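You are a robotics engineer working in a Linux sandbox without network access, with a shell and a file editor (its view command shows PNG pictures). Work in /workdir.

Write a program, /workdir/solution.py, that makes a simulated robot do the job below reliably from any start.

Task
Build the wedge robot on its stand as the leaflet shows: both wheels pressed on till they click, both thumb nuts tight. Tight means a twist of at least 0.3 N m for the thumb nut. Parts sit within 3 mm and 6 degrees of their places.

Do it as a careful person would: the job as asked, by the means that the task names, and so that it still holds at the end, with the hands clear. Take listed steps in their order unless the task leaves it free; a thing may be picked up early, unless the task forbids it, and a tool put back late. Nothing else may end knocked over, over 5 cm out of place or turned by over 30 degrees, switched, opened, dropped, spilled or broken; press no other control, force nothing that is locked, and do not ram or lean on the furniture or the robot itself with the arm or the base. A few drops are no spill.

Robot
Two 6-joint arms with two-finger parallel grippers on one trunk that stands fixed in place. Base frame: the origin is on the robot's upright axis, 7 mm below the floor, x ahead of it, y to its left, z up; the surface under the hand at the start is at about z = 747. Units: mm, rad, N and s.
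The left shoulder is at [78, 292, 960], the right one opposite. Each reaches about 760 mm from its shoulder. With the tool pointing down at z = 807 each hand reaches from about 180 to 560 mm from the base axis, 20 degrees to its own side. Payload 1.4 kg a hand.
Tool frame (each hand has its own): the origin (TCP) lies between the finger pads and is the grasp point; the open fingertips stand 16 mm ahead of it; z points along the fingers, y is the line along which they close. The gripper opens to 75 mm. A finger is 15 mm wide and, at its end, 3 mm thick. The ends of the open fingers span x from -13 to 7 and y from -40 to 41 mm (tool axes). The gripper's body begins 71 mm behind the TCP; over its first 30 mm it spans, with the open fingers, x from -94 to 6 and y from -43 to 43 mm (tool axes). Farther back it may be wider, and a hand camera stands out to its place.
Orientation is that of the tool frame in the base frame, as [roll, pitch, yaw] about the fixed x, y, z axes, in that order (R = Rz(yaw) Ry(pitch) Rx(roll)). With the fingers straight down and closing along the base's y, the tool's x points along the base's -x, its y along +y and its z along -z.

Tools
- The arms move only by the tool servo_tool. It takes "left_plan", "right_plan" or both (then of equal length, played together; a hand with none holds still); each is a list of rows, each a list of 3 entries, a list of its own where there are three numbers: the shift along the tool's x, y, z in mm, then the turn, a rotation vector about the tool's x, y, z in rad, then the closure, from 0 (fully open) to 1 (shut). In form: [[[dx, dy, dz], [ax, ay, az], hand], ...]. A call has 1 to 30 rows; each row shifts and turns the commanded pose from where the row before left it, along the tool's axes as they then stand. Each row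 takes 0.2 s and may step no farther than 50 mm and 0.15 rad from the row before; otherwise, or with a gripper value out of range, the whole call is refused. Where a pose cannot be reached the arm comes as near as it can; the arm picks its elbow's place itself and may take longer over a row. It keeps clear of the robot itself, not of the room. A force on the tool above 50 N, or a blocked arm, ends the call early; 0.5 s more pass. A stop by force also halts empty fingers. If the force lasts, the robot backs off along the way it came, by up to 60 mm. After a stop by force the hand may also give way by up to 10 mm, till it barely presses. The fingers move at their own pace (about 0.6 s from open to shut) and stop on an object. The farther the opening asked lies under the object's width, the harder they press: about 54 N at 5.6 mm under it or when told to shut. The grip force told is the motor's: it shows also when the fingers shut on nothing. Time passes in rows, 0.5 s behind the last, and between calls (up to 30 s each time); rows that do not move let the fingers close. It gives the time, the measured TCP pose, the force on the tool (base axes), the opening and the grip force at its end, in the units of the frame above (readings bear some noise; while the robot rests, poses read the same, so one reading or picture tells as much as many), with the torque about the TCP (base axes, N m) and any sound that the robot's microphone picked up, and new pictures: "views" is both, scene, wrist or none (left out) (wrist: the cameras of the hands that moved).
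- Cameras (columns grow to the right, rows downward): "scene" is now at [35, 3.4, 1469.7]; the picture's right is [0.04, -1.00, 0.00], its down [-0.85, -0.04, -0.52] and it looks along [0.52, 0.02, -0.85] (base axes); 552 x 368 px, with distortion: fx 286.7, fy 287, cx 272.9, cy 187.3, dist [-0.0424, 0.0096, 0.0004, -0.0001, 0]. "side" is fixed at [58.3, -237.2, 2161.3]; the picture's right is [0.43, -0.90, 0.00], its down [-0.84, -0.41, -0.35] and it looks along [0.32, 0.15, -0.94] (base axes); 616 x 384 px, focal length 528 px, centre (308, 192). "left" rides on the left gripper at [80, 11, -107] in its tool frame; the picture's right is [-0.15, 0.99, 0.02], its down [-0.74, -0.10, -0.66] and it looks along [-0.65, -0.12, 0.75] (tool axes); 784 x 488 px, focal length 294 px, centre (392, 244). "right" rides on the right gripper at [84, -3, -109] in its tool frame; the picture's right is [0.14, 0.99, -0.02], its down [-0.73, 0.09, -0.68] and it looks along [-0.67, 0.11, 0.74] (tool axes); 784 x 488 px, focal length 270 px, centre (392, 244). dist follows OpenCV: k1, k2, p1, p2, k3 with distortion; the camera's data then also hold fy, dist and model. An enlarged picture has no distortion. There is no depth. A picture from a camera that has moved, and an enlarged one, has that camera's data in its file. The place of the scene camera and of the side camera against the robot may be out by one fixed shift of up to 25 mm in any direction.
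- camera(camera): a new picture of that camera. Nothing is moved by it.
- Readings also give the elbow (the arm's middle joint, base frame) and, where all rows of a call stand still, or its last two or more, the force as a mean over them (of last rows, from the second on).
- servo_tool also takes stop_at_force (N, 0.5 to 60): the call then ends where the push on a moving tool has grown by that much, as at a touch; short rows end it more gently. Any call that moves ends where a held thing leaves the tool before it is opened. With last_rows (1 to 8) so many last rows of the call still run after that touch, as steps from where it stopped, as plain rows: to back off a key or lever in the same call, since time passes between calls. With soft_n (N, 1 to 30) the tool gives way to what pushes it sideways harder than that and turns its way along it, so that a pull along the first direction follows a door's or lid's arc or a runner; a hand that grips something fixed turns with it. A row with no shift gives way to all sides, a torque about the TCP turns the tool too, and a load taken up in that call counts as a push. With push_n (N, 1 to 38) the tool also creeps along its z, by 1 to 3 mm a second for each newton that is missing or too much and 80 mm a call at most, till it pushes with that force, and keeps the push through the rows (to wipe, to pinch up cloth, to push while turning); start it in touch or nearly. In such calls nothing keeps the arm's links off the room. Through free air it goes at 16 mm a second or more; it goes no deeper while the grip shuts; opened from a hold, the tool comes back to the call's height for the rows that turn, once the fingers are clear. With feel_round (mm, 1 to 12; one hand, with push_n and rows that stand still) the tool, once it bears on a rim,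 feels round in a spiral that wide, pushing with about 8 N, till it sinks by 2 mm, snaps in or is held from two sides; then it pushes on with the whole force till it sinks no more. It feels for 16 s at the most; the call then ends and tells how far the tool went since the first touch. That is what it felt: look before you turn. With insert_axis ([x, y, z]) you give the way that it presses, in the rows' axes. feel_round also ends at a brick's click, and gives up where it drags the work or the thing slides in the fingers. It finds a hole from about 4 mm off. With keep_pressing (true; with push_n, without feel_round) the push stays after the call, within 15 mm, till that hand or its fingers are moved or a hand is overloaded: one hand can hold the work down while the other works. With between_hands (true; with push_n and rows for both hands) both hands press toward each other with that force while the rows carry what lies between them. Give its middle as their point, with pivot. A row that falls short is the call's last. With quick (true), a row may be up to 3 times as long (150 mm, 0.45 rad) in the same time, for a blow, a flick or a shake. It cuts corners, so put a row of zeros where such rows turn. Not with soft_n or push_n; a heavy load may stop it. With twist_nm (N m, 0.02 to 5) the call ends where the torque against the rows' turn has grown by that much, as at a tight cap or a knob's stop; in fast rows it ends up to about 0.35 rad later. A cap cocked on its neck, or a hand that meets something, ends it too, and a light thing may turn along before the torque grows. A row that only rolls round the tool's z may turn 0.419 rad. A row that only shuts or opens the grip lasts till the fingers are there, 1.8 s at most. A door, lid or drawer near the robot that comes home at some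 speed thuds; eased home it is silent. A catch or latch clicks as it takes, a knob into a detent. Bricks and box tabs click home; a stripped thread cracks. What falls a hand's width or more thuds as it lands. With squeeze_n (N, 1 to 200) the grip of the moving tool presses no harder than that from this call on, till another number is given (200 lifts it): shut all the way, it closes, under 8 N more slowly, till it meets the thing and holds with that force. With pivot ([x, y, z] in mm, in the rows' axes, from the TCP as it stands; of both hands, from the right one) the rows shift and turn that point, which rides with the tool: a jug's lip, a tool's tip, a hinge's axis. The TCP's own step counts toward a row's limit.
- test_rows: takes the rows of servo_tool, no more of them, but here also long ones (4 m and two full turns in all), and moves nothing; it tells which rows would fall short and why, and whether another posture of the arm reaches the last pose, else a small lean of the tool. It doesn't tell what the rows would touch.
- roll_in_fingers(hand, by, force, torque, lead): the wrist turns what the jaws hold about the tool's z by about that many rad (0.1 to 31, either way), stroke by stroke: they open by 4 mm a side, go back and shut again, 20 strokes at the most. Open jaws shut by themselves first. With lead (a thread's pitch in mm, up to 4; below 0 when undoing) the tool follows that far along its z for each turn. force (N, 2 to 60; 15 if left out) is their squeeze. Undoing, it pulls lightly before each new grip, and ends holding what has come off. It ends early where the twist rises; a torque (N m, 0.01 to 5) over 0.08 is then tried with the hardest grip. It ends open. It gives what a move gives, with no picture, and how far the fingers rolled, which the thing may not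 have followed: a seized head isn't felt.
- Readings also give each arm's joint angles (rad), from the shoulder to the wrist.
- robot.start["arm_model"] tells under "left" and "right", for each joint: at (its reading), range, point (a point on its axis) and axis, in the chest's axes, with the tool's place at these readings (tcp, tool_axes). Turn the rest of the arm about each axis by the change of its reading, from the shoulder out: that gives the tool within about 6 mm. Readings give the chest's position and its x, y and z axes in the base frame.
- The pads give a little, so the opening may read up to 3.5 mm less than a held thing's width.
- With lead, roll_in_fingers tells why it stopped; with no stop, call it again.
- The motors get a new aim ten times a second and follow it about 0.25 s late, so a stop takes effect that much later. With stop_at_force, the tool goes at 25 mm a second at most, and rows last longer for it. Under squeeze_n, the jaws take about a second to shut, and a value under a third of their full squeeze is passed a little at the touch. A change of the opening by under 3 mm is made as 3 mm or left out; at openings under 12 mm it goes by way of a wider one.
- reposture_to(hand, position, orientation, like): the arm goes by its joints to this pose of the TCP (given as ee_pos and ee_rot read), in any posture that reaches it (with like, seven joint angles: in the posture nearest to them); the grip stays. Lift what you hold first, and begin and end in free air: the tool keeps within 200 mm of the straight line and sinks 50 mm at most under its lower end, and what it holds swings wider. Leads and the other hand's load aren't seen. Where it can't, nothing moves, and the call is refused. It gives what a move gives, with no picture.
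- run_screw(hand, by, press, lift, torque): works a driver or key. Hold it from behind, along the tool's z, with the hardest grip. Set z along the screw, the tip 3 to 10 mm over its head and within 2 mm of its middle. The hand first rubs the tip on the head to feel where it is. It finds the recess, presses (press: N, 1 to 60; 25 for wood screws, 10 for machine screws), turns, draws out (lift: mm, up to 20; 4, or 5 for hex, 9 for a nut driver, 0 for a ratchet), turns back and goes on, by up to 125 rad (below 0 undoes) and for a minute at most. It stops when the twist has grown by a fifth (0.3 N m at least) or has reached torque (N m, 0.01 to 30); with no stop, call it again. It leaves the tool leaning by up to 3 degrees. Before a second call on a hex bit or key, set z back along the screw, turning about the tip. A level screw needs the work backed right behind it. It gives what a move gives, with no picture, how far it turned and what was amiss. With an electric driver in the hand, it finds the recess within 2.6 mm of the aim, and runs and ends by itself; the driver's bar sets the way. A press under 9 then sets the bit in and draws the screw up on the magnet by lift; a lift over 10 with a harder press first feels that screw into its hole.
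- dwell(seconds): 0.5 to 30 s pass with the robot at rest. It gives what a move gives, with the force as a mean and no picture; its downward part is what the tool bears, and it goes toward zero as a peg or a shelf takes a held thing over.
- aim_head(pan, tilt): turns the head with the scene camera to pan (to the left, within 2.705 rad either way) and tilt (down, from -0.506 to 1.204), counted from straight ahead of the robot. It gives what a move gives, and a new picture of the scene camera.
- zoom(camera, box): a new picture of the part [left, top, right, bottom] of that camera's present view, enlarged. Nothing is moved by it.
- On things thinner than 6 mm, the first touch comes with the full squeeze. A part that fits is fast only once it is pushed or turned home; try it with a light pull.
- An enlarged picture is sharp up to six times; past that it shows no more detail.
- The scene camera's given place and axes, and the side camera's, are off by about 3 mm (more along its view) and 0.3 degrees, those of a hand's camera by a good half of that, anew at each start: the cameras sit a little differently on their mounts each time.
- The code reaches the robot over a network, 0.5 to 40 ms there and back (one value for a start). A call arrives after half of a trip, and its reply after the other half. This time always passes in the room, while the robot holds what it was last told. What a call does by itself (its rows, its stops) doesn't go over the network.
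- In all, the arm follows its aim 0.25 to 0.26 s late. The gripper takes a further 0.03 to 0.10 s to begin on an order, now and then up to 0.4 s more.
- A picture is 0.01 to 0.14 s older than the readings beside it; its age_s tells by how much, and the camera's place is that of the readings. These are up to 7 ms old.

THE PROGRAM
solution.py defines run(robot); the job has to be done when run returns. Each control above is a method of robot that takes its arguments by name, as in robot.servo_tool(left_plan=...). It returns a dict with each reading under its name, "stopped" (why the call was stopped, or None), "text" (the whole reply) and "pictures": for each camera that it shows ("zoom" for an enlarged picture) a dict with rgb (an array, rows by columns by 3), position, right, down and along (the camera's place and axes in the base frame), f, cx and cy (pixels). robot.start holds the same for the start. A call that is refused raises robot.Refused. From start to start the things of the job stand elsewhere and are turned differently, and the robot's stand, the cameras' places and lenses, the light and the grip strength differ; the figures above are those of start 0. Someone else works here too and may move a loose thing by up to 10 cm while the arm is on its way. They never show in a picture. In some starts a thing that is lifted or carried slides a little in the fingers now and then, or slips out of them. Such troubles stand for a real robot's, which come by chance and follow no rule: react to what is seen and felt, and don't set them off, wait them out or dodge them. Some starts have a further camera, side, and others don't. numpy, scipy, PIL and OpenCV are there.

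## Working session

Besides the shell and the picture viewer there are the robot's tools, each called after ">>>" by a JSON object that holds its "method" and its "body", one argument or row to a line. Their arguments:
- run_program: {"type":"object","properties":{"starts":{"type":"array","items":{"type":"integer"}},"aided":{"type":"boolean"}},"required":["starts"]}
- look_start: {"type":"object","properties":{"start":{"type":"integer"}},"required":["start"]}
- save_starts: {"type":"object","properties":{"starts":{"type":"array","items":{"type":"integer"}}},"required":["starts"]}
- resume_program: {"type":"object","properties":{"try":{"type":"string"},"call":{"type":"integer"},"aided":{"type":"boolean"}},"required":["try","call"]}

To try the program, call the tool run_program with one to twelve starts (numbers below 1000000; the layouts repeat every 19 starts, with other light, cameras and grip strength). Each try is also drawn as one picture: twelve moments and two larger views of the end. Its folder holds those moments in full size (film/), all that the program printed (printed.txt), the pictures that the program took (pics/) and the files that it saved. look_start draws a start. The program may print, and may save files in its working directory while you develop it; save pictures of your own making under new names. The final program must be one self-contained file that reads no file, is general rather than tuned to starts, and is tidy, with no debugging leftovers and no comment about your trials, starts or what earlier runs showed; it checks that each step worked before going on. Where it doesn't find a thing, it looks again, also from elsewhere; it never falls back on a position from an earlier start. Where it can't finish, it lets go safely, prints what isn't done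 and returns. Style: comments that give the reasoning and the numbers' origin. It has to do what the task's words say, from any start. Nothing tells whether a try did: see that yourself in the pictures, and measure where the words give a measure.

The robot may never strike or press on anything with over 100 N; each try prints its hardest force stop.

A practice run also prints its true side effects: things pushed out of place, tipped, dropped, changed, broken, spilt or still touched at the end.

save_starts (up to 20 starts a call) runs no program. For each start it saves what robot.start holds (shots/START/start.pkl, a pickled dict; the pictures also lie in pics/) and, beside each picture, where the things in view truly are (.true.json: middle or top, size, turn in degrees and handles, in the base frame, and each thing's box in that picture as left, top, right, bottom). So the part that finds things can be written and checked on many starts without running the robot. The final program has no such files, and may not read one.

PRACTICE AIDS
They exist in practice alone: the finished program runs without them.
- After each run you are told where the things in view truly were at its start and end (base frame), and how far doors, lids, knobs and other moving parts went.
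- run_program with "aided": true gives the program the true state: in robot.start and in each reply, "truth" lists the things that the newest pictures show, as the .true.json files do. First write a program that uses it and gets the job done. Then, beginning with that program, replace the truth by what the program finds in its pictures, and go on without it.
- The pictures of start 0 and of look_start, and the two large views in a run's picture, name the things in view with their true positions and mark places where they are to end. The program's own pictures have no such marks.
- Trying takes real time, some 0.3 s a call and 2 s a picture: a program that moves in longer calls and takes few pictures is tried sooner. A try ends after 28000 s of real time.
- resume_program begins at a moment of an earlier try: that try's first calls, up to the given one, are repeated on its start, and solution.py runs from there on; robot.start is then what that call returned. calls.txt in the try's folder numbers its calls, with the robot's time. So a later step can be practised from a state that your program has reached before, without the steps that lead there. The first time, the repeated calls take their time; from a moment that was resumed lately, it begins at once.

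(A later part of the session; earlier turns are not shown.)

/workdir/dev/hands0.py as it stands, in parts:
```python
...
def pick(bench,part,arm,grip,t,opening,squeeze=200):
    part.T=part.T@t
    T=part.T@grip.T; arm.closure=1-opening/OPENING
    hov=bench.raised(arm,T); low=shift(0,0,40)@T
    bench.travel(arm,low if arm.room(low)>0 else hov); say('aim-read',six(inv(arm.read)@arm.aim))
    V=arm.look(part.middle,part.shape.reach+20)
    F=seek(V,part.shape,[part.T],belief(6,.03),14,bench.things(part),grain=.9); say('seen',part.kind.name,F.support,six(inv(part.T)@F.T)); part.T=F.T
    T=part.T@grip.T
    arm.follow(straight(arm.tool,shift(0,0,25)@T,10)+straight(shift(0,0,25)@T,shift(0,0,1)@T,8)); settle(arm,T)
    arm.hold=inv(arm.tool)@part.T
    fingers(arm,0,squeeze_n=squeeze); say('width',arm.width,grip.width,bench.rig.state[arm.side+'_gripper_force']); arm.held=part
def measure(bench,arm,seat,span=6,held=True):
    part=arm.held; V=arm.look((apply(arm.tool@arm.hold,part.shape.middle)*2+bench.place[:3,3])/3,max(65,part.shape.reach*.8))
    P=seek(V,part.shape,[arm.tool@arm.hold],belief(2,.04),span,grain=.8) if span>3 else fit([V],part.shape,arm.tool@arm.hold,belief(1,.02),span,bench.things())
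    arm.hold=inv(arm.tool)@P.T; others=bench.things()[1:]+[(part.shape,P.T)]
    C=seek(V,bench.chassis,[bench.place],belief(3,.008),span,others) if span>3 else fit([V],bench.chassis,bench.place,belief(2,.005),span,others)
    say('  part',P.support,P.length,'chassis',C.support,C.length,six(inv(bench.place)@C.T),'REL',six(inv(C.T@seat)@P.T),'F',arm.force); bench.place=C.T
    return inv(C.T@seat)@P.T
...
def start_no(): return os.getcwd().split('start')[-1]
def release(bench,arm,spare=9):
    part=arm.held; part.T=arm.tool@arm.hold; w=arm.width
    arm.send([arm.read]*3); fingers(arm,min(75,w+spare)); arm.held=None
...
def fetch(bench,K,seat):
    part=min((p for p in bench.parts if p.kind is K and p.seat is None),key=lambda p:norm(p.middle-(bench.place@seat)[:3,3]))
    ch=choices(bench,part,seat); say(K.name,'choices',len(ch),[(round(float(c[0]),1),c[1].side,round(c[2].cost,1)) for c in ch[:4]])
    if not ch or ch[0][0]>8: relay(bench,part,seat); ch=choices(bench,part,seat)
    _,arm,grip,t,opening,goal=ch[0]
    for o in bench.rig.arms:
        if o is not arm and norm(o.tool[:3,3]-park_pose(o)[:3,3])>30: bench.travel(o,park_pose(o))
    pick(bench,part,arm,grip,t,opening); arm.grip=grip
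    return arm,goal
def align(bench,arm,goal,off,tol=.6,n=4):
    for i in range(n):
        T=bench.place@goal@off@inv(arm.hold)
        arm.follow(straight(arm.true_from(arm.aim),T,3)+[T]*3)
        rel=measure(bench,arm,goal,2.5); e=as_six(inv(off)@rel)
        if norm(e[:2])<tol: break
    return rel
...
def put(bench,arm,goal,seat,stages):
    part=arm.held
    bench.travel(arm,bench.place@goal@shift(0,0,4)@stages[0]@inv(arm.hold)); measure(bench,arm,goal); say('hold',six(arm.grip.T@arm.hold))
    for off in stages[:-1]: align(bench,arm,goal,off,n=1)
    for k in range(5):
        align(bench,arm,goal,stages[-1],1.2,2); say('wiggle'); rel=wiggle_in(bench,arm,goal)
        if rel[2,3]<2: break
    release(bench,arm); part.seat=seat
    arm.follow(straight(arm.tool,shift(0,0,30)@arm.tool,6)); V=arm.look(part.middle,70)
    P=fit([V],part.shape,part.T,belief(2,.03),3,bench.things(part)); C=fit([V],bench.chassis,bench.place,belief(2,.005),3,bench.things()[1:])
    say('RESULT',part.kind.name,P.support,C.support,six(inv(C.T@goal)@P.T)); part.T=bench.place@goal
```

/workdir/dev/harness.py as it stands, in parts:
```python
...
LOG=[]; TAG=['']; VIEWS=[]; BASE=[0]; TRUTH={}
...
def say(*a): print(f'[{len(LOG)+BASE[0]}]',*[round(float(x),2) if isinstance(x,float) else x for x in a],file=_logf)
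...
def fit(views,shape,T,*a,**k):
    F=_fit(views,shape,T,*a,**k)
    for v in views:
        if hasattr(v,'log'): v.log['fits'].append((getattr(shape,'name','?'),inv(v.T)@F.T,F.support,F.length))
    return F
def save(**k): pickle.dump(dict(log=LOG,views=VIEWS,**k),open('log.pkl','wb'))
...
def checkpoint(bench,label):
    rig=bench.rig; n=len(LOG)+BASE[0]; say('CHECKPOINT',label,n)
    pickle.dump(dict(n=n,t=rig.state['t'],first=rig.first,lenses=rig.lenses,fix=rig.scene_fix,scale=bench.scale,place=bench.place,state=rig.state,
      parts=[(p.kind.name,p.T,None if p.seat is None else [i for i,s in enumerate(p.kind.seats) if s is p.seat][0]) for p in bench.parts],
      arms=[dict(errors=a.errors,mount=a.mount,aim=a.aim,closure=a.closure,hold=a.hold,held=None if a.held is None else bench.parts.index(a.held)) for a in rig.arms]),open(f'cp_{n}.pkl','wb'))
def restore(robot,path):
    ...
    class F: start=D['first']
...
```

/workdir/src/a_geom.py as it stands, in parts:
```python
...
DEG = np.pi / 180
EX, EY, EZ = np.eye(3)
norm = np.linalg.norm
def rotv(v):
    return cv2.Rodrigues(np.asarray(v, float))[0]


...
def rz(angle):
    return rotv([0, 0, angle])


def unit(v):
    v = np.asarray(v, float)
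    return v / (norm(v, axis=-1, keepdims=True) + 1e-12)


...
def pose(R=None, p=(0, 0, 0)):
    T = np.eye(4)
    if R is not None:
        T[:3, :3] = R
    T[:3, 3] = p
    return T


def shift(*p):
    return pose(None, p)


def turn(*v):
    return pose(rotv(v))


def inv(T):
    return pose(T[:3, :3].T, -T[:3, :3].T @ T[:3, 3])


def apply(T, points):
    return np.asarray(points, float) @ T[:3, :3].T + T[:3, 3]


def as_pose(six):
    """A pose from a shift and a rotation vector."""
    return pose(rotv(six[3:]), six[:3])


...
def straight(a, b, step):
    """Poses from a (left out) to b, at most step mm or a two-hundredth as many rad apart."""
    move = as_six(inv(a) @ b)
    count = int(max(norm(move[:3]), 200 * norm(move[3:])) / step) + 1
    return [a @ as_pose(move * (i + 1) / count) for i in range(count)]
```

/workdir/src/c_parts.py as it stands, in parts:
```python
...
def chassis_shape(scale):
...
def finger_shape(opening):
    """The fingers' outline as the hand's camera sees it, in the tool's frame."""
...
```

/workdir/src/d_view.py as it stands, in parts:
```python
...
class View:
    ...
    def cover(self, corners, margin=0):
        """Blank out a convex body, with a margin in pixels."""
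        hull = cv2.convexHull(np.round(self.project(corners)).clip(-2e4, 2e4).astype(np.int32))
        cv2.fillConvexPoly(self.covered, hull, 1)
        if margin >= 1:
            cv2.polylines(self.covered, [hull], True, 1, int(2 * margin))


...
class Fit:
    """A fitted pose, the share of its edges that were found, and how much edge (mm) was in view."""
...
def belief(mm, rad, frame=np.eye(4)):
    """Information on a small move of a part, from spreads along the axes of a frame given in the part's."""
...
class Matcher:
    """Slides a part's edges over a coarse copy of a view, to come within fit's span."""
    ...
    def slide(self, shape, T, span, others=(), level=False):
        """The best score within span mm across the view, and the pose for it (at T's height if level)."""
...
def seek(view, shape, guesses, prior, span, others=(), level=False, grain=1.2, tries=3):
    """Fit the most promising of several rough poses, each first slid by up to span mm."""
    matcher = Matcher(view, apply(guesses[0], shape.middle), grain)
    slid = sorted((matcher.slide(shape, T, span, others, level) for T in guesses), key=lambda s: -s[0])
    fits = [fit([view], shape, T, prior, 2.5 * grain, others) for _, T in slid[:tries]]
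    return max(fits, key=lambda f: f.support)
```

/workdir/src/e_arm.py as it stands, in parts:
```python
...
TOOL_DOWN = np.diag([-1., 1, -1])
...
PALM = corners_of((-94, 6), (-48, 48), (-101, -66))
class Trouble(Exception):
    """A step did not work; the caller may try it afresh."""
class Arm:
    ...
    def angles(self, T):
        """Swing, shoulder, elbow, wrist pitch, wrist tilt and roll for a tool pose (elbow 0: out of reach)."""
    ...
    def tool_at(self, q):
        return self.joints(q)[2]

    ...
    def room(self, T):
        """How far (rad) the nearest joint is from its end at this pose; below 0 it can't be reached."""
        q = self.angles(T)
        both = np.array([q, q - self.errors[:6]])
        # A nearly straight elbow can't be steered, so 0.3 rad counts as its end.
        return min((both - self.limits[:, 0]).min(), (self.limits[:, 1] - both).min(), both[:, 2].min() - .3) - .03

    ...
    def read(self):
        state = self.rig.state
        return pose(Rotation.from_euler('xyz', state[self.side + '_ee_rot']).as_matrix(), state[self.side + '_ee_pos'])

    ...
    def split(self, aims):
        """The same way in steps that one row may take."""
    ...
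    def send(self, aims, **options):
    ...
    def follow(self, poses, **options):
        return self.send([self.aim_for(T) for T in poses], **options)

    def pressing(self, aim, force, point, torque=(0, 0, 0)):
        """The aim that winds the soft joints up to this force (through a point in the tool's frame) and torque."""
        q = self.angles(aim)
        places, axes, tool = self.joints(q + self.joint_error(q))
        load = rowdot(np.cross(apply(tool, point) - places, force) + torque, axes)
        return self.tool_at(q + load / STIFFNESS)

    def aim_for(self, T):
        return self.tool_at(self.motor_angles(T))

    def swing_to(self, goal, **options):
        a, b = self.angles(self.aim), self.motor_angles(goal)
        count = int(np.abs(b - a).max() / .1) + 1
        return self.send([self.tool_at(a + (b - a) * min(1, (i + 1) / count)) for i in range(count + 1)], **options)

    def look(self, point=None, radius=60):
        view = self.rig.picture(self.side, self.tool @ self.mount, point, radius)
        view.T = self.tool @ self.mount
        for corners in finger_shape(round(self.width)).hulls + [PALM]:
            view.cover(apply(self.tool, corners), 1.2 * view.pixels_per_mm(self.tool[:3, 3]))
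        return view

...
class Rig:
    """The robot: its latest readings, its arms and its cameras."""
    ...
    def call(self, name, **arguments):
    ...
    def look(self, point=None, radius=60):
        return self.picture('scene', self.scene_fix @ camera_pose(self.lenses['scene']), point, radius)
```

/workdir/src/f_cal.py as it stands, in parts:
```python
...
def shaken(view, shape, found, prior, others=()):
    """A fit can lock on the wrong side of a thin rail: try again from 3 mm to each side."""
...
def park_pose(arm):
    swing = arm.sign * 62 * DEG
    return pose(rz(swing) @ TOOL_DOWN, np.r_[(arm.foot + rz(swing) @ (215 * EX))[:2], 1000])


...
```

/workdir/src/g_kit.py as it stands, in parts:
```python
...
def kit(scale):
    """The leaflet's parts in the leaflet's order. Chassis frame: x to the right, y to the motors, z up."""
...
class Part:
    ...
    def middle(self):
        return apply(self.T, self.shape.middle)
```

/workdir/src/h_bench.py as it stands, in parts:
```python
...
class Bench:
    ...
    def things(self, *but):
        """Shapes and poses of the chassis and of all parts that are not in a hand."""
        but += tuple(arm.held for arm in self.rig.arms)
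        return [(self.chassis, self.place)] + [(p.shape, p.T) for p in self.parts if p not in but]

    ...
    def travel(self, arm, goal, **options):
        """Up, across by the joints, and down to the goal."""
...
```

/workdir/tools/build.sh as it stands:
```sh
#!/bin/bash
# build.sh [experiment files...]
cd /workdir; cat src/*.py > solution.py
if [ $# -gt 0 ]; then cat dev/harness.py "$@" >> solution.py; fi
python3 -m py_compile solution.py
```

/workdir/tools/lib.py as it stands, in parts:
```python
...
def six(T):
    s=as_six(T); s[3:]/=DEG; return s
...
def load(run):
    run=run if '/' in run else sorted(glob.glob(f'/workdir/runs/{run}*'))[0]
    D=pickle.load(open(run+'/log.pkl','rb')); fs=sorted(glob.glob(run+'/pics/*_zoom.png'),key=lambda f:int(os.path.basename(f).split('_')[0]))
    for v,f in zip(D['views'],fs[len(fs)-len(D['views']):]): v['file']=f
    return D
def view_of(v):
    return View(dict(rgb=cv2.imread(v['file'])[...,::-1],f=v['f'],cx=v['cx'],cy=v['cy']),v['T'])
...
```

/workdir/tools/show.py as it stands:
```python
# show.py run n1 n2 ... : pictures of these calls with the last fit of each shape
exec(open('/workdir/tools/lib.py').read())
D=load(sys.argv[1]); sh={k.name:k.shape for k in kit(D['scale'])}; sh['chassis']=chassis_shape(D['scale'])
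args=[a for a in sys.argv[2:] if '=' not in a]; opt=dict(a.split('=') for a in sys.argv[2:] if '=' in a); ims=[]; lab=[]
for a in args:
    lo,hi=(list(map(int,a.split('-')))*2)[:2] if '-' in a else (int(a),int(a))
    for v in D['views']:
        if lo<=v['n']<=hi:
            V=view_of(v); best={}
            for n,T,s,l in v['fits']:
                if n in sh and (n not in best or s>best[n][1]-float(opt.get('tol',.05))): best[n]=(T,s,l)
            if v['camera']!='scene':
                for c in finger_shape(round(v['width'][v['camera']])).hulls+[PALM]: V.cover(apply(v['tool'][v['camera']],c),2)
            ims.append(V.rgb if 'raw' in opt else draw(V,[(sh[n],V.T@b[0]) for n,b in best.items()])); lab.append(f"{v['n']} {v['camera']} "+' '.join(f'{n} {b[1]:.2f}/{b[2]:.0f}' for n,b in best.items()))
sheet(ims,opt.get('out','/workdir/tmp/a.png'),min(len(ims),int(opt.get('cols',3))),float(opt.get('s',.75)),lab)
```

View /workdir/tmp/a.png

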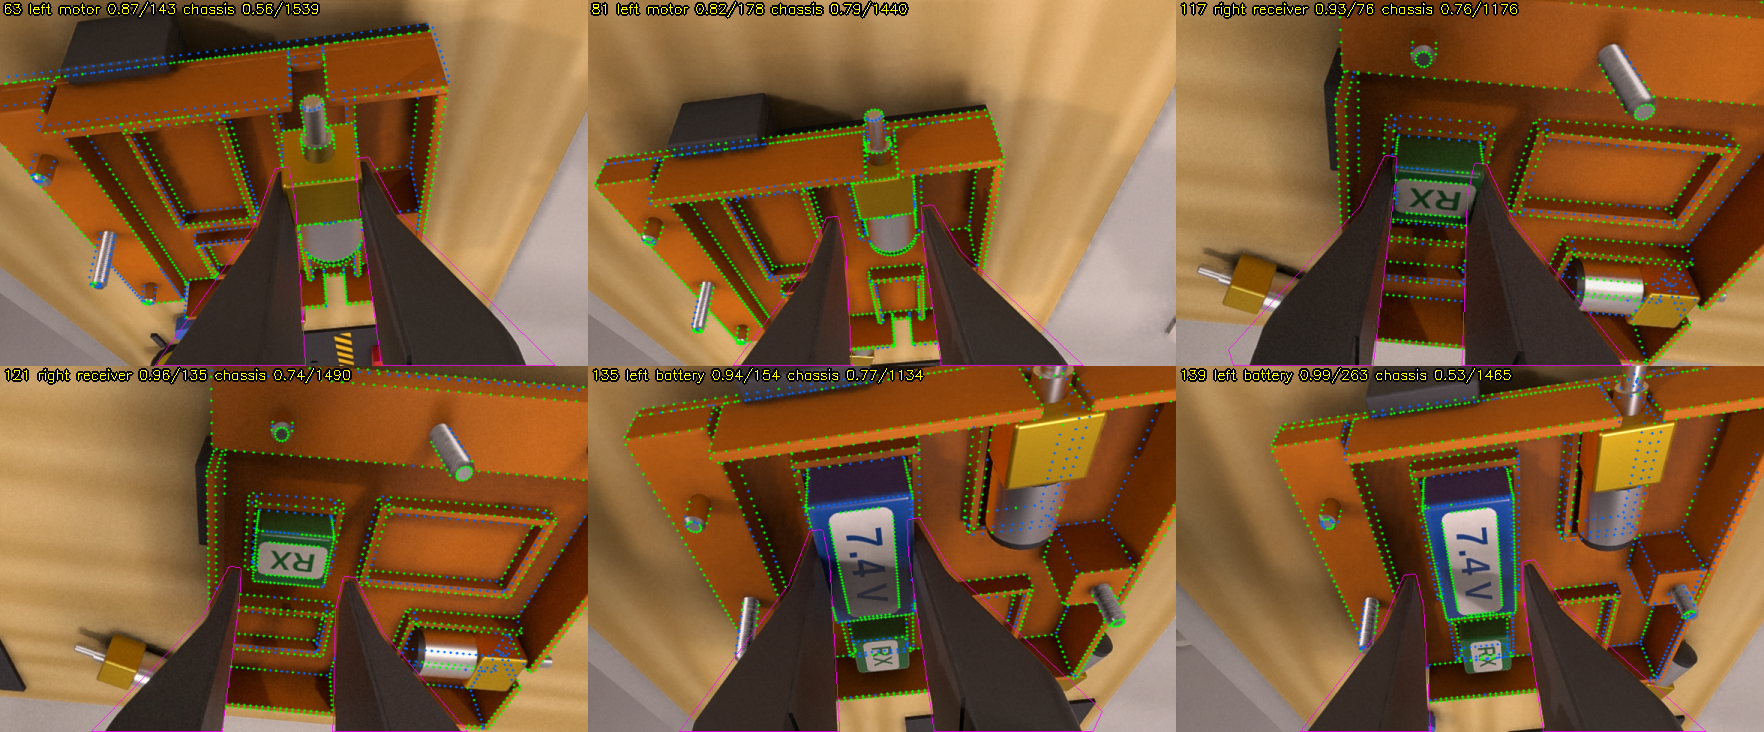

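```bash
cd /workdir && cat > tmp/t10.py <<'E'
exec(open('tools/lib.py').read())
D=load('011_start2'); sh={k.name:k.shape for k in kit(D['scale'])}; sh['chassis']=ch=chassis_shape(D['scale']); rng=np.random.default_rng(0)
def lock(view,shape,T,prior,span,others,grain,fs,depths,tries):
    m=Matcher(view,apply(T,shape.middle),grain); ray=unit(apply(T,shape.middle)-view.T[:3,3])
    sl=sorted((m.slide(shape,shift(*(ray*d))@T,span,others) for d in depths),key=lambda s:-s[0])
    return max((fit([view],shape,S,prior,fs,others) for _,S in sl[:tries]),key=lambda f:f.support)
M={'fit3':lambda V,T,o:fit([V],ch,T,belief(2,.005),3,o),
 'seek':lambda V,T,o:seek(V,ch,[T],belief(3,.008),6,o),
 'g.7 f1.5 3/1':lambda V,T,o:lock(V,ch,T,belief(3,.008),6,o,.7,1.5,(-3,0,3),1),
 'g.7 f2.5 3/3':lambda V,T,o:lock(V,ch,T,belief(3,.008),6,o,.7,2.5,(-3,0,3),3),
 'g1 f2 3/2':lambda V,T,o:lock(V,ch,T,belief(3,.008),6,o,1,2,(-3,0,3),2),
 'fit6':lambda V,T,o:fit([V],ch,T,belief(3,.008),6,o)}
res={k:[] for k in M}; tm={k:0 for k in M}
for v in D['views']:
    f={n:(T,s) for n,T,s,l in v['fits']}
    if 'chassis' not in f or v['n'] not in (63,65,77,81,111,117,121,131,135,139): continue
    V=view_of(v)
    for c in finger_shape(round(v['width'][v['camera']])).hulls+[PALM]: V.cover(apply(v['tool'][v['camera']],c),4)
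    o=[(sh[n],V.T@x[0]) for n,x in f.items() if n!='chassis']
    B=shaken(V,ch,Fit(V.T@f['chassis'][0],f['chassis'][1]-.03),belief(3,.008),o)
    print(v['n'],round(B.support,2),[ (n,six(inv(B.T)@V.T@x[0])) for n,x in f.items() if n!='chassis'])
    for k in range(4):
        T=B.T@as_pose(rng.normal(size=6)*[2,2,2,.005,.005,.01])
        for n,m in M.items():
            t=time.time(); F=m(V,T,o); tm[n]+=time.time()-t; res[n].append(norm(F.T[:3,3]-B.T[:3,3]))
for n in M: print(n,np.percentile(res[n],[50,80,90,100]),tm[n]/len(res[n]))
E
python3 tmp/t10.py
```

```text
63 0.82 [('motor', array([ -66.07,   35.62,   44.63,    0.32,    0.79, -179.08]))]
65 0.82 [('motor', array([ -65.89,   34.33,   37.67,    0.61,    0.64, -179.83]))]
77 0.81 [('motor', array([-65.47,  33.71,  14.34,  -0.13,  -0.19, 179.69]))]
81 0.79 [('motor', array([ -66.46,   33.81,   15.52,   -1.51,   -0.92, -178.63]))]
111 0.73 [('receiver', array([ 41.86, -12.25,  21.41,   0.21,   0.22,   0.94]))]
117 0.73 [('receiver', array([ 39.4 , -13.83,   4.89,   1.  ,   0.03,   0.04]))]
121 0.71 [('receiver', array([ 39.63, -14.97,   3.41,   0.81,  -0.06,  -0.12]))]
131 0.75 [('battery', array([ -23.07,  -16.79,   20.24,    0.54,   -0.55, -179.4 ]))]
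135 0.74 [('battery', array([ -20.72,  -16.22,    5.31,    1.05,   -0.48, -179.8 ]))]
139 0.72 [('battery', array([ -21.02,  -16.22,    5.33,    0.68,   -0.38, -179.94]))]
fit3 [0.72 2.7  3.66 5.25] 0.0707955539226532
seek [0.02 1.   2.12 4.  ] 0.09313181638717652
g.7 f1.5 3/1 [0.02 1.31 1.79 2.82] 0.12185361385345458
g.7 f2.5 3/3 [0.01 0.02 0.03 2.08] 0.23539093732833863
g1 f2 3/2 [0.02 0.03 0.44 2.63] 0.160586941242218
fit6 [0.01 0.02 0.63 2.11] 0.08903254866600037
```

```bash
cd /workdir && python3 - <<'E'
s=open('dev/hands0.py').read()
s=s.replace("""    F=seek(V,part.shape,[part.T],belief(6,.03),14,bench.things(part),grain=.9); say""","""    F=seek(V,part.shape,[part.T],belief(6,.03),14,bench.things(part),grain=.9)
    if F.support<.5:
        arm.look(); nm={'battery':'pack'}.get(part.kind.name,part.kind.name); tt=min((x for x in LOG[-1]['truth'] if nm in x['name'] and x['centre'][2]<bench.place[2,3]+8),key=lambda x:norm(x['centre']-part.middle)); say('MOVED',tt)
        V=arm.look(np.array(tt['centre']),60); F=seek(V,part.shape,[pose(rz(y*DEG),tt['centre'])@shift(*-part.shape.middle) for y in range(0,360,6)],belief(6,.03),14,level=True); part.T=F.T; raise Trouble('moved')
    say""")
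s=s.replace("""    pick(bench,part,arm,grip,t,opening); arm.grip=grip
""","""    try: pick(bench,part,arm,grip,t,opening); arm.grip=grip
    except Trouble: return fetch(bench,K,seat)
""")
s=s.replace("""    C=seek(V,bench.chassis,[bench.place],belief(3,.008),span,others) if span>3 else fit([V],bench.chassis,bench.place,belief(2,.005),span,others)
""","""    C=lock(V,bench.chassis,bench.place,belief(3,.008),others)
""").replace("C=fit([V],bench.chassis,bench.place,belief(2,.005),3,bench.things()[1:])","C=lock(V,bench.chassis,bench.place,belief(3,.008),bench.things()[1:])")
s+='''
def lock(V,shape,T,prior,others):
    ray=unit(apply(T,shape.middle)-V.T[:3,3])
    return max(fit([V],shape,T,prior,6,others),seek(V,shape,[shift(*(ray*d))@T for d in(-3,0,3)],prior,7,others,grain=.9),key=lambda f:f.support)
'''
open('dev/hands0.py','w').write(s)
E
cat > dev/x4.py <<'E'
def run(robot):
    try:
        bench=restore(robot,f'/workdir/runs/011_start{start_no()}/cp_142.pkl'); K=bench.kinds[0]; seat=K.seats[1]
        p=[p for p in bench.parts if p.seat is seat][0]; p.seat=None; c=np.array([527,-182,758.]); V=bench.rig.look(c,60)
        p.T=seek(V,p.shape,[pose(rz(y*DEG),c)@shift(*-p.shape.middle) for y in (-106,74)],belief(6,.03),14,level=True).T
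        arm,goal=fetch(bench,K,seat); put(bench,arm,goal,seat,[shift(-5,0,30),shift(-5,0,18),shift(-2,0,11)])
        for w in [p for p in bench.parts if p.kind.name=='wheel']:
            arm=bench.rig.arms[int(w.middle[1]<0)]
            for d in (0,180):
              for dy in (0,30,-30,60,-60):
                T=w.T@turn(0,0,(d+dy)*DEG)@pose(TOOL_DOWN,(-15,0,62))
                if arm.room(T)>0: bench.travel(arm,T); arm.look(w.middle,35); say('wheel look from',d,dy); break
        for a in bench.rig.arms: bench.travel(a,park_pose(a))
        checkpoint(bench,'motors')
    except Exception: say(traceback.format_exc())
    finally: save(place=bench.place,scale=bench.scale)
E
tools/build.sh dev/hands0.py dev/x4.py
```

```text
(no output)
```

>>> {"method": "resume_program", "body": {
  "try": "011_start2",
  "call": 142,
  "aided": true
}}

```text
start 2: the program ran to its end; ended at 366 s after 36 calls; force stops 0; side effects: none; picture: runs/012_start2/film.png
truly, at the start (base frame, mm): gear motor middle [392.0, 50.0, 757.0], turned 102.0 degrees; gear motor middle [437.0, -214.0, 757.0], turned -100.0 degrees; battery pack middle [358.0, 183.0, 757.0], turned -55.0 degrees; radio receiver middle [388.0, -435.0, 756.0], turned -170.0 degrees; front ramp middle [458.0, 253.0, 762.0], turned -5.0 degrees; top plate middle [524.0, -336.0, 757.0], turned 99.0 degrees; robot wheel middle [287.0, 112.0, 770.0], turned 121.0 degrees; robot wheel middle [341.0, -304.0, 770.0], turned 8.0 degrees; thumb nut middle [363.0, -246.0, 754.0], turned 140.0 degrees; thumb nut middle [244.0, 101.0, 754.0], turned 126.0 degrees; robot chassis middle [419.0, -70.0, 788.0], turned -82.0 degrees; wedge work board middle [409.0, -71.0, 755.0], turned -82.0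 degrees
truly, at the end (base frame, mm): gear motor middle [444.0, -14.0, 785.0], turned 8.0 degrees; gear motor middle [458.0, -118.0, 781.0], turned -20.0 degrees; battery pack middle [399.0, -51.0, 784.0], turned -82.0 degrees; radio receiver middle [407.0, -112.0, 780.0], turned -82.0 degrees; front ramp middle [458.0, 253.0, 762.0], turned -5.0 degrees; top plate middle [524.0, -336.0, 757.0], turned 99.0 degrees; robot wheel middle [287.0, 112.0, 770.0], turned 121.0 degrees; robot wheel middle [341.0, -304.0, 770.0], turned 8.0 degrees; thumb nut middle [363.0, -246.0, 754.0], turned 140.0 degrees; thumb nut middle [244.0, 101.0, 754.0], turned 126.0 degrees
```

```bash
cd /workdir && grep -v 'settle ' $(ls -d runs/* | tail -1)/dev.txt
```

```text
[143] motor choices 10 [(3.9, 'right', 0.2), (4.0, 'right', 0.6), (4.3, 'right', 1.0), (4.3, 'right', 0.1)]
[145] aim-read [ 1.8   1.17  1.66 -0.16 -0.15 -0.12]
[146] seen motor 0.82 [-0.35 -4.02  1.28 -1.79 -0.79 -0.44]
[148]    settled [ 0.43  0.51  0.23 -0.24 -0.13  0.11]
[149] width 20.9 22.01 50.1
[151]   part 0.87 141.34 chassis 0.8 1245.65 [-3.06  1.42 -0.65  0.21  0.04  0.29] REL [-3.96 -0.52 37.26 -0.06  0.33 -0.41] F [ 0.1 -0.2 -0.2]
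[151] hold [-1.29 -0.34  0.15 -0.03  0.42 -0.05]
[153]   part 0.82 141.34 chassis 0.8 1162.93 [-0.12 -0.17 -0.38 -0.04 -0.01  0.07] REL [-4.07 -0.65 30.32  0.17  0.26 -0.49] F [-0.54 -0.43 -0.45]
[155]   part 0.72 141.28 chassis 0.8 1072.43 [-0.26  0.13  0.02  0.   -0.13 -0.06] REL [-4.74  0.37 19.24  0.15  0.19 -0.1 ] F [-0.73 -0.56 -0.25]
[157]   part 0.68 122.07 chassis 0.76 1044.38 [ 1.15 -0.4  -0.69 -0.27 -0.12 -0.05] REL [-4.24 -0.48 11.44 -0.41 -0.03  0.29] F [-0.19 -0.03  0.33]
[159]   part 0.71 124.3 chassis 0.78 1054.38 [ 0.47  0.83  0.84  0.26  0.17 -0.14] REL [-4.13 -0.72 10.55 -0.68 -0.16  0.32] F [ 0.63  0.15 -0.44]
[159] wiggle
[161]   part 0.74 111.2 chassis 0.77 885.64 [-0.28 -0.28 -0.44 -0.13 -0.06 -0.04] REL [-1.18  0.   -1.16 -0.32  0.18  0.24] F [1.3 0.3 4.1]
[165] RESULT motor 0.87 0.79 [-0.65 -0.08 -0.62 -0.48 -0.31 -0.09]
[168] wheel look from 0 0
[171] wheel look from 180 0
[173] wheel look from 0 0
[176] wheel look from 180 0
[178] CHECKPOINT motors 178
```

```bash
cd /workdir && python3 tools/show.py 012_start2 151 165 168-176 raw=1; python3 - <<'E'
exec(open('tools/lib.py').read())
for r,b in(('011_start2',44),('012_start2',142)):
    D=load(r); last={}
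    for i,e in enumerate(D['log']):
        for t in e['truth'] or []:
            if t['centre'][2]>775 and t['name'].split()[-1] in('motor','pack','receiver','chassis'):
                k=(t['name'],t['centre'][1]>-60 and 'motor' in t['name']); v=(t['centre'],t['yaw'],t['tilt'],t['foot_top_z'])
                if last.get(k)!=v and t['centre'][2]<790: print(i+1+b,e['state']['t'],k,v)
                last[k]=v
E
```

```text
45 109.3 ('robot chassis', False) ([419.0, -70.0, 788.0], -82.0, 0, [766.0, 809.0])
76 172.0 ('gear motor', True) ([444.0, -12.0, 782.0], -22.0, 90, [771.0, 793.0])
76 172.0 ('robot chassis', False) ([419.0, -69.0, 788.0], -81.0, 0, [766.0, 809.0])
78 173.3 ('gear motor', True) ([444.0, -12.0, 782.0], -27.0, 90, [771.0, 793.0])
79 174.4 ('gear motor', True) ([445.0, -12.0, 782.0], -42.0, 90, [770.0, 793.0])
97 209.8 ('gear motor', True) ([444.0, -12.0, 782.0], -47.0, 89, [770.0, 793.0])
100 212.2 ('gear motor', True) ([444.0, -14.0, 782.0], -54.0, 89, [770.0, 793.0])
100 212.2 ('robot chassis', False) ([417.0, -70.0, 788.0], -82.0, 0, [766.0, 809.0])
101 213.7 ('gear motor', True) ([444.0, -14.0, 782.0], -55.0, 89, [770.0, 793.0])
116 245.4 ('radio receiver', False) ([407.0, -112.0, 782.0], -83.0, 0, [773.0, 792.0])
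118 246.7 ('radio receiver', False) ([407.0, -111.0, 783.0], -82.0, 0, [773.0, 792.0])
119 247.8 ('radio receiver', False) ([407.0, -111.0, 780.0], -82.0, 0, [770.0, 789.0])
134 281.2 ('battery pack', False) ([398.0, -51.0, 782.0], -82.0, 0, [772.0, 793.0])
143 294.9 ('gear motor', True) ([444.0, -14.0, 785.0], 7.0, 90, [773.0, 796.0])
143 294.9 ('battery pack', False) ([398.0, -51.0, 784.0], -82.0, 0, [773.0, 795.0])
143 294.9 ('radio receiver', False) ([406.0, -112.0, 780.0], -83.0, 0, [770.0, 789.0])
144 301.9 ('robot chassis', False) ([417.0, -70.0, 788.0], -82.0, 0, [766.0, 809.0])
160 326.3 ('gear motor', True) ([443.0, -14.0, 785.0], 7.0, 90, [773.0, 796.0])
160 326.3 ('gear motor', False) ([457.0, -118.0, 781.0], -162.0, 90, [770.0, 792.0])
162 327.8 ('gear motor', False) ([457.0, -118.0, 781.0], -163.0, 90, [770.0, 792.0])
163 328.7 ('gear motor', True) ([444.0, -14.0, 785.0], 8.0, 90, [773.0, 796.0])
163 328.7 ('gear motor', False) ([459.0, -118.0, 781.0], -163.0, 90, [770.0, 792.0])
163 328.7 ('battery pack', False) ([399.0, -51.0, 784.0], -82.0, 0, [773.0, 795.0])
163 328.7 ('radio receiver', False) ([407.0, -112.0, 780.0], -82.0, 0, [770.0, 789.0])
163 328.7 ('robot chassis', False) ([418.0, -71.0, 788.0], -82.0, 0, [766.0, 809.0])
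164 330.2 ('gear motor', False) ([458.0, -118.0, 781.0], -20.0, 90, [770.0, 793.0])
```

View /workdir/tmp/a.png

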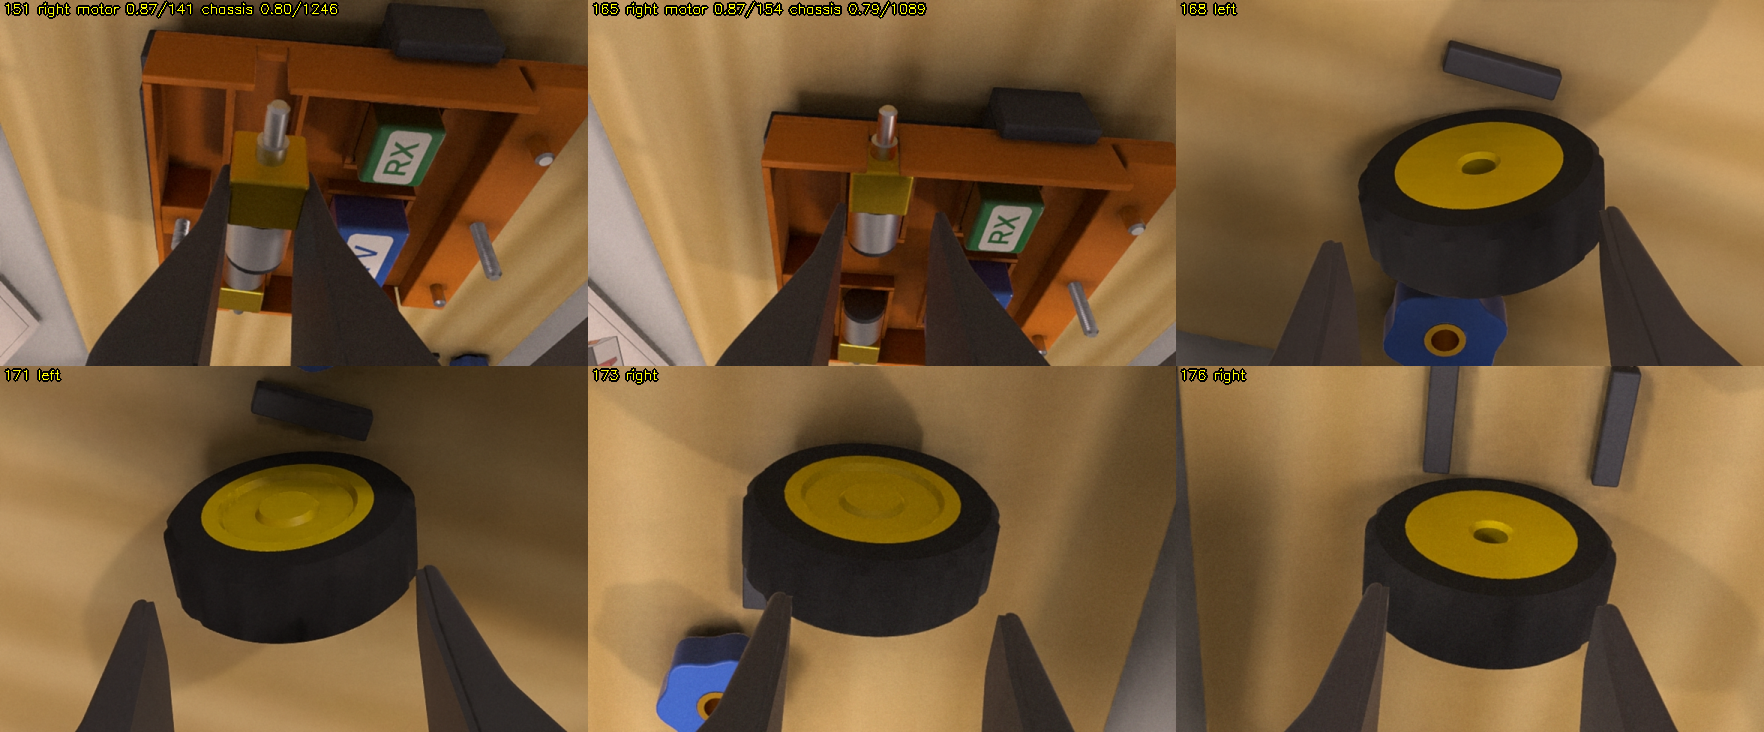

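```bash
cd /workdir && cat >> dev/hands0.py <<'E'
def tr(bench,name,near):
    c=[x for x in LOG[-1]['truth'] or [] if name in x['name']]
    if not c: return None
    t=min(c,key=lambda x:norm(x['centre']-near)); return t['centre'],t['yaw'],t['tilt'],t['foot_top_z']
E
cat > dev/x4.py <<'E'
def run(robot):
    try:
        bench=restore(robot,f'/workdir/runs/012_start{start_no()}/cp_178.pkl'); L,R=bench.rig.arms
        W=[p for p in bench.parts if p.kind.name=='wheel']; w=min(W,key=lambda p:p.middle[1]); w.T=w.T@turn(0,0,np.pi)
        for nm,seat,spot in (('motor',bench.kinds[0].seats[0],(-18,0,11)),('pack',bench.kinds[3].seats[0],(0,0,21))):
            p=apply(bench.place@seat,spot); T=pose(bench.place[:3,:3]@TOOL_DOWN,p+16*EZ); L.closure=.9
            bench.travel(L,shift(0,0,10)@T)
            for f in (0,4,8,15):
                L.send([L.pressing(L.aim_for(T),-f*EZ,(0,0,16))]*5); say(nm,f,six(inv(T)@L.tool),L.force,tr(bench,nm,p))
            L.follow([T,T,shift(0,0,10)@T])
        K=bench.kinds[1]; seat=K.seats[0]
        arm,goal=fetch(bench,K,seat)
        bench.travel(arm,bench.place@goal@shift(22,0,3)@inv(arm.hold)); measure(bench,arm,goal); say('hold',six(arm.grip.T@arm.hold))
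        align(bench,arm,goal,shift(16,0,0),.1,2)
        checkpoint(bench,'wheel hover')
        T=bench.place@goal@inv(arm.hold); G=(bench.place@goal)[:3,:3]; pt=arm.hold[:3,3]; aims=[]
        for i in range(30):
            r=4*min(i/22,(28-i)/4 if i<28 else 0); a=i*np.pi/3
            aims.append(arm.pressing(arm.aim_for(shift(*G@(max(8,15-i),r*np.cos(a),1.5*r*np.sin(a)))@T),-G[:,0]*2*np.clip((i-7)/16,0,1),pt))
        arm.send(aims); rel=measure(bench,arm,goal,2.5)
        for f in (4,7,10,13,16,20,24):
            if rel[0,3]>10.5 and f>4: break
            T=bench.place@goal@shift(max(0,rel[0,3]),0,0)@inv(arm.hold)
            r=arm.send([arm.pressing(arm.aim_for(T),-G[:,0]*(f-3*max(0,1-i/4)),pt) for i in range(1,9)]); say('press',f,arm.force,tr(bench,'wheel',T[:3,3]),tr(bench,'motor',T[:3,3]),tr(bench,'chassis',T[:3,3])); rel=measure(bench,arm,goal,2.5)
            if 'click' in r['text'] or r['stopped']: break
        arm.send(straight(arm.aim,arm.read,10)); measure(bench,arm,goal,2.5)
        release(bench,arm,16); arm.follow(straight(arm.tool,shift(0,0,40)@arm.tool,6)); arm.look(T[:3,3],70)
    except Exception: say(traceback.format_exc())
    finally: save(place=bench.place,scale=bench.scale)
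E
tools/build.sh dev/hands0.py dev/x4.py
```

```text
(no output)
```

>>> {"method": "resume_program", "body": {
  "try": "012_start2",
  "call": 178,
  "aided": true
}}

```text
start 2: the program ran to its end; ended at 450 s after 47 calls; force stops 0; side effects: none; picture: runs/013_start2/film.png
truly, at the start (base frame, mm): gear motor middle [392.0, 50.0, 757.0], turned 102.0 degrees; gear motor middle [437.0, -214.0, 757.0], turned -100.0 degrees; battery pack middle [358.0, 183.0, 757.0], turned -55.0 degrees; radio receiver middle [388.0, -435.0, 756.0], turned -170.0 degrees; front ramp middle [458.0, 253.0, 762.0], turned -5.0 degrees; top plate middle [524.0, -336.0, 757.0], turned 99.0 degrees; robot wheel middle [287.0, 112.0, 770.0], turned 121.0 degrees; robot wheel middle [341.0, -304.0, 770.0], turned 8.0 degrees; thumb nut middle [363.0, -246.0, 754.0], turned 140.0 degrees; thumb nut middle [244.0, 101.0, 754.0], turned 126.0 degrees; robot chassis middle [419.0, -70.0, 788.0], turned -82.0 degrees; wedge work board middle [409.0, -71.0, 755.0], turned -82.0 degrees
truly, at the end (base frame, mm): gear motor middle [446.0, -16.0, 782.0], turned -82.0 degrees; gear motor middle [516.0, -202.0, 757.0], turned -103.0 degrees; battery pack middle [400.0, -51.0, 781.0], turned -83.0 degrees; radio receiver middle [406.0, -113.0, 780.0], turned -84.0 degrees; front ramp middle [458.0, 253.0, 762.0], turned -5.0 degrees; top plate middle [524.0, -336.0, 757.0], turned 99.0 degrees; robot wheel middle [441.0, 24.0, 770.0], turned 8.0 degrees; robot wheel middle [341.0, -304.0, 770.0], turned 8.0 degrees; thumb nut middle [363.0, -246.0, 754.0], turned 140.0 degrees; thumb nut middle [244.0, 101.0, 754.0], turned 126.0 degrees; robot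 chassis middle [418.0, -71.0, 788.0], turned -84.0 degrees; wedge work board middle [409.0, -71.0, 755.0], turned -82.0 degrees; wedge robot leaflet middle [739.0, -4.0, 870.0], turned -69.0 degrees
```

```bash
cd /workdir && grep -v 'settle ' $(ls -d runs/* | tail -1)/dev.txt
```

```text
[181] motor 0 [ 3.86 -3.4  -3.06 -0.26 -0.4  -0.34] [-1.59  0.97  1.01] ([443.0, -14.0, 781.0], -15.0, 90, [770.0, 792.0])
[182] motor 4 [ 4.5  -3.53 -2.45  0.12 -0.24 -0.34] [-0.06  0.06  6.11] ([443.0, -14.0, 781.0], 30.0, 90, [770.0, 792.0])
[183] motor 8 [ 4.78 -5.12 -0.99  0.58  0.17 -0.23] [-1.61  0.67  8.59] ([443.0, -14.0, 781.0], 28.0, 90, [770.0, 792.0])
[184] motor 15 [ 4.32 -5.06 -0.5   0.39 -0.09 -0.23] [-1.26  0.5  15.7 ] ([443.0, -14.0, 781.0], 39.0, 90, [770.0, 792.0])
[187] pack 0 [ 0.64  0.35 -5.92 -0.17 -0.36 -0.05] [ 0.4  -1.28  4.4 ] ([398.0, -51.0, 783.0], -82.0, 1, [773.0, 794.0])
[188] pack 4 [ 0.23 -0.48 -5.25 -0.01 -0.23  0.06] [-0.94  0.13  5.61] ([398.0, -51.0, 783.0], -82.0, 1, [772.0, 794.0])
[189] pack 8 [ 0.36 -0.39 -3.14  0.   -0.34 -0.05] [ 0.48 -1.22  9.8 ] ([398.0, -50.0, 781.0], -82.0, 1, [770.0, 792.0])
[190] pack 15 [ 0.55 -0.99 -0.95  0.47  0.01 -0.05] [-0.84 -0.03 15.93] ([398.0, -51.0, 781.0], -82.0, 0, [770.0, 791.0])
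[191] wheel choices 0 []
[191] relay 9.36
[193] aim-read [0.38 0.54 0.5  0.08 0.25 0.01]
[194] seen wheel 0.99 [ 3.08  0.57  1.13  0.16 -0.25  0.59]
[197]    settled [ 0.19 -0.79 -0.62  0.    0.05  0.01]
[198] width 46.0 48.01 50.4
[201] down [ 0.44 -0.21  0.12 -0.26  0.28  0.31]
[205] aim-read [-0.43 -1.24  1.67  0.4  -0.33 -0.08]
[206] seen wheel 0.92 [ 1.43  1.38 -2.78  0.18 -1.05 -0.05]
[208]    settled [-0.8   0.79  0.1  -0.01 -0.05  0.26]
[209] width 46.2 48.01 49.9
[211]   part 0.9 253.38 chassis 0.73 433.12 [ 2.25 -2.51 -1.8   0.14  0.46  0.04] REL [23.12 -2.06  6.32  0.17 -0.12 -0.56] F [0.9 0.2 1.6]
[211] hold [-2.61  0.09  0.76 -0.08 -0.48 -0.48]
[213]   part 0.92 253.4 chassis 0.79 397.3 [ 0.51 -0.25  0.52  0.02  0.04  0.22] REL [18.69 -0.04 -1.2   0.36 -0.17 -0.37] F [-1.23  0.76  0.36]
[215]   part 0.92 253.39 chassis 0.72 409.51 [ 0.02 -0.11 -0.2  -0.05 -0.07  0.09] REL [18.04 -2.32 -0.64 -0.08 -0.18 -0.13] F [ 0.78 -0.06 -0.44]
[215] CHECKPOINT wheel hover 215
[217]   part 0.92 253.42 chassis 0.82 431.8 [ 1.25  1.15  0.86  0.07 -0.06 -1.38] REL [12.33  1.27 -2.72 -0.03 -0.48  1.66] F [-0.4  2.1 -0.4]
[218] press 4 [-1.08  3.72 -0.06] ([440.0, 24.0, 780.0], 11.0, 91, [752.0, 808.0]) ([446.0, -16.0, 783.0], -84.0, 87, [770.0, 795.0]) ([418.0, -71.0, 788.0], -84.0, 0, [766.0, 809.0])
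[219]   part 0.91 253.41 chassis 0.76 444.86 [ 2.49 -1.13 -0.11 -0.01 -0.26 -0.31] REL [14.34 -0.5  -0.12  0.    0.05  0.22] F [-1.08  3.72 -0.06]
[221]   part 0.91 253.42 chassis 0.82 419.71 [-3.78  2.13 -0.62 -0.11  0.3   0.42] REL [12.35  0.54 -1.13  0.07  0.05  0.12] F [0.1 0.  0.1]
```

```bash
cd /workdir && python3 tools/show.py 013_start2 206 211 215 217 219 225; python3 - <<'E'
exec(open('tools/lib.py').read())
for r,b in(('013_start2',178),):
    D=load(r); last={}
    for i,e in enumerate(D['log']):
        for t in e['truth'] or []:
            if t['centre'][1]>-80 and t['name'].split()[-1] in('motor','wheel','chassis') and i+b>208:
                k=t['name']; v=(t['centre'],t['yaw'],t['tilt'],t['foot_top_z'])
                if last.get(k)!=v: print(i+1+b,k,v)
                last[k]=v
E
```

```text
210 gear motor ([443.0, -14.0, 781.0], 76.0, 90, [770.0, 792.0])
210 robot wheel ([439.0, 36.0, 787.0], 10.0, 90, [759.0, 815.0])
210 robot chassis ([417.0, -70.0, 788.0], -82.0, 0, [766.0, 809.0])
212 robot wheel ([437.0, 31.0, 780.0], 10.0, 90, [752.0, 808.0])
214 robot wheel ([439.0, 31.0, 780.0], 11.0, 90, [752.0, 808.0])
216 gear motor ([446.0, -16.0, 782.0], -87.0, 89, [770.0, 793.0])
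216 robot wheel ([440.0, 24.0, 778.0], 9.0, 90, [751.0, 806.0])
216 robot chassis ([418.0, -71.0, 788.0], -84.0, 0, [766.0, 809.0])
218 gear motor ([446.0, -16.0, 783.0], -84.0, 87, [770.0, 795.0])
218 robot wheel ([440.0, 24.0, 780.0], 11.0, 91, [752.0, 808.0])
220 gear motor ([446.0, -16.0, 782.0], -84.0, 87, [770.0, 795.0])
223 gear motor ([446.0, -16.0, 782.0], -82.0, 87, [770.0, 795.0])
223 robot wheel ([441.0, 24.0, 770.0], 8.0, 90, [742.0, 798.0])
```

View /workdir/tmp/a.png

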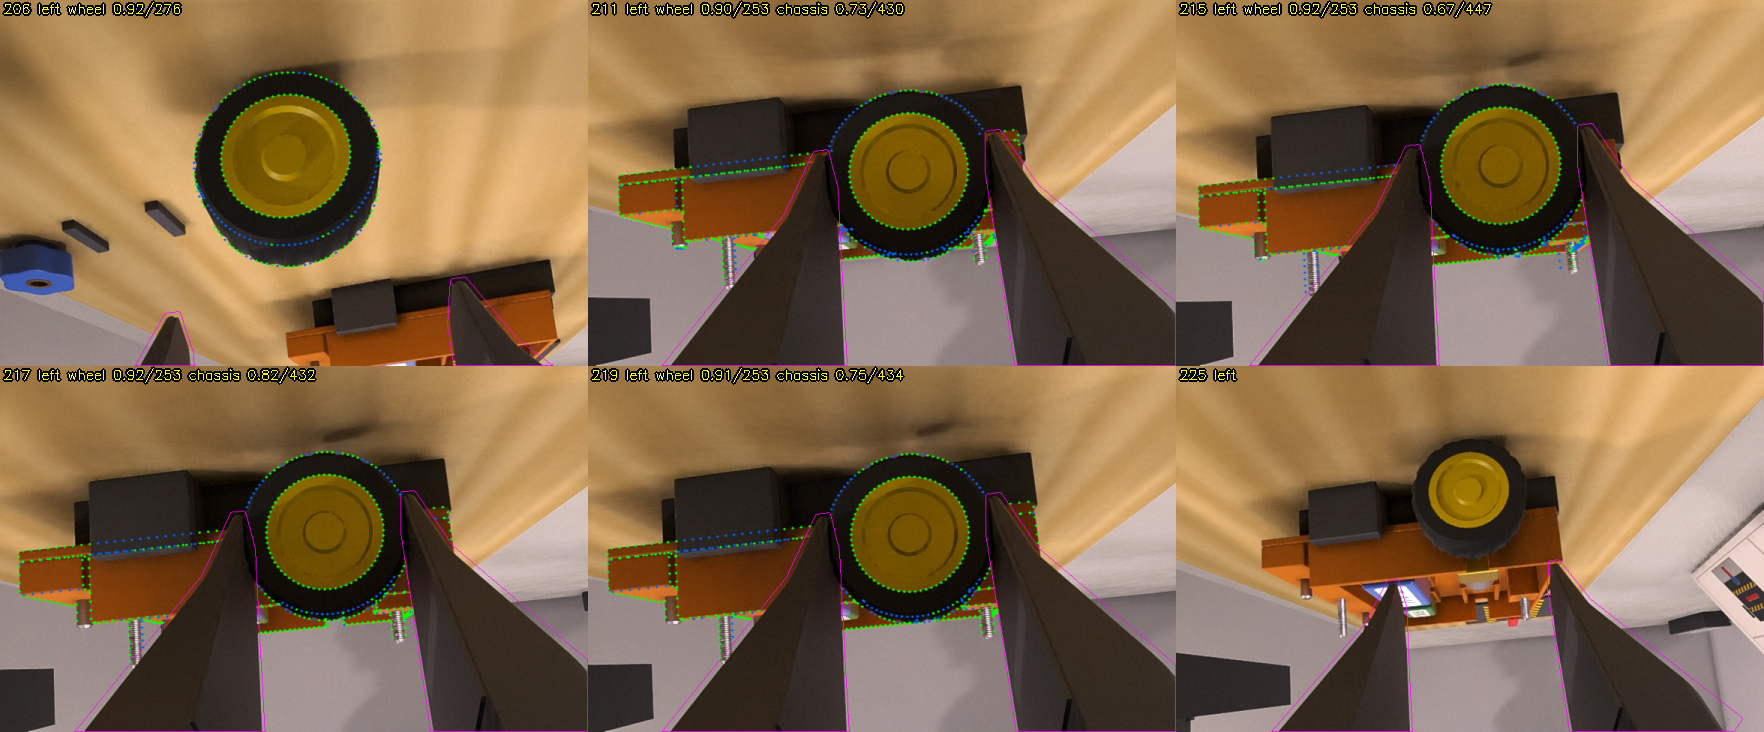

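```bash
cd /workdir && cat > dev/x5.py <<'E'
def run(robot):
    rig=Rig(robot); A=rig.arms[0]; rng=np.random.default_rng(0)
    for a in rig.arms: a.swing_to(park_pose(a))
    T=pose(rz(-82*DEG)@TOOL_DOWN@rotv([0,-.3,0]),(430,40,900)); A.swing_to(T); q0=A.angles(T)
    def rep(tag): say(tag,((A.angles(A.read)-q0)*1000).round(1),A.read[:3,3]-T[:3,3],np.array(rig.state['left_force']))
    for i in range(4): rep('rest'); rig.call('dwell',seconds=.5)
    for d in (2,4,6,8,10,12,14,16,20,24,20,16,12,8,4,0,-4,-8):
        A.send([A.tool_at(q0+d*.001)]*2); rep(f'cmd {d:3}')
        if d in(10,20,4):
            for i in range(3): rig.call('dwell',seconds=.5); rep('  dwell')
    for name in ('plain','slow','decay','decay_slow'):
        out=[]
        for k in range(10):
            off=A.angles(shift(*rng.normal(size=3)*8)@T)-q0; A.send([A.tool_at(q0+off)]*3)
            amp=np.array([8,25,-25,15,15,15])*.001
            if name=='plain': qs=[q0]*5
            if name=='slow': qs=[q0+off*max(0,1-i/10) for i in range(1,15)]
            if name=='decay': qs=[q0+amp*(-1)**i*max(0,1-i/14) for i in range(17)]
            if name=='decay_slow': qs=[q0+amp*(-1)**(i//2)*max(0,1-i/24) for i in range(27)]
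            A.send([A.tool_at(q) for q in qs]); out.append(np.r_[(A.angles(A.read)-q0)*1000,A.read[:3,3]-T[:3,3]])
        say(name,np.mean(out,0),np.std(out,0))
E
tools/build.sh dev/x5.py
```

```text
(no output)
```

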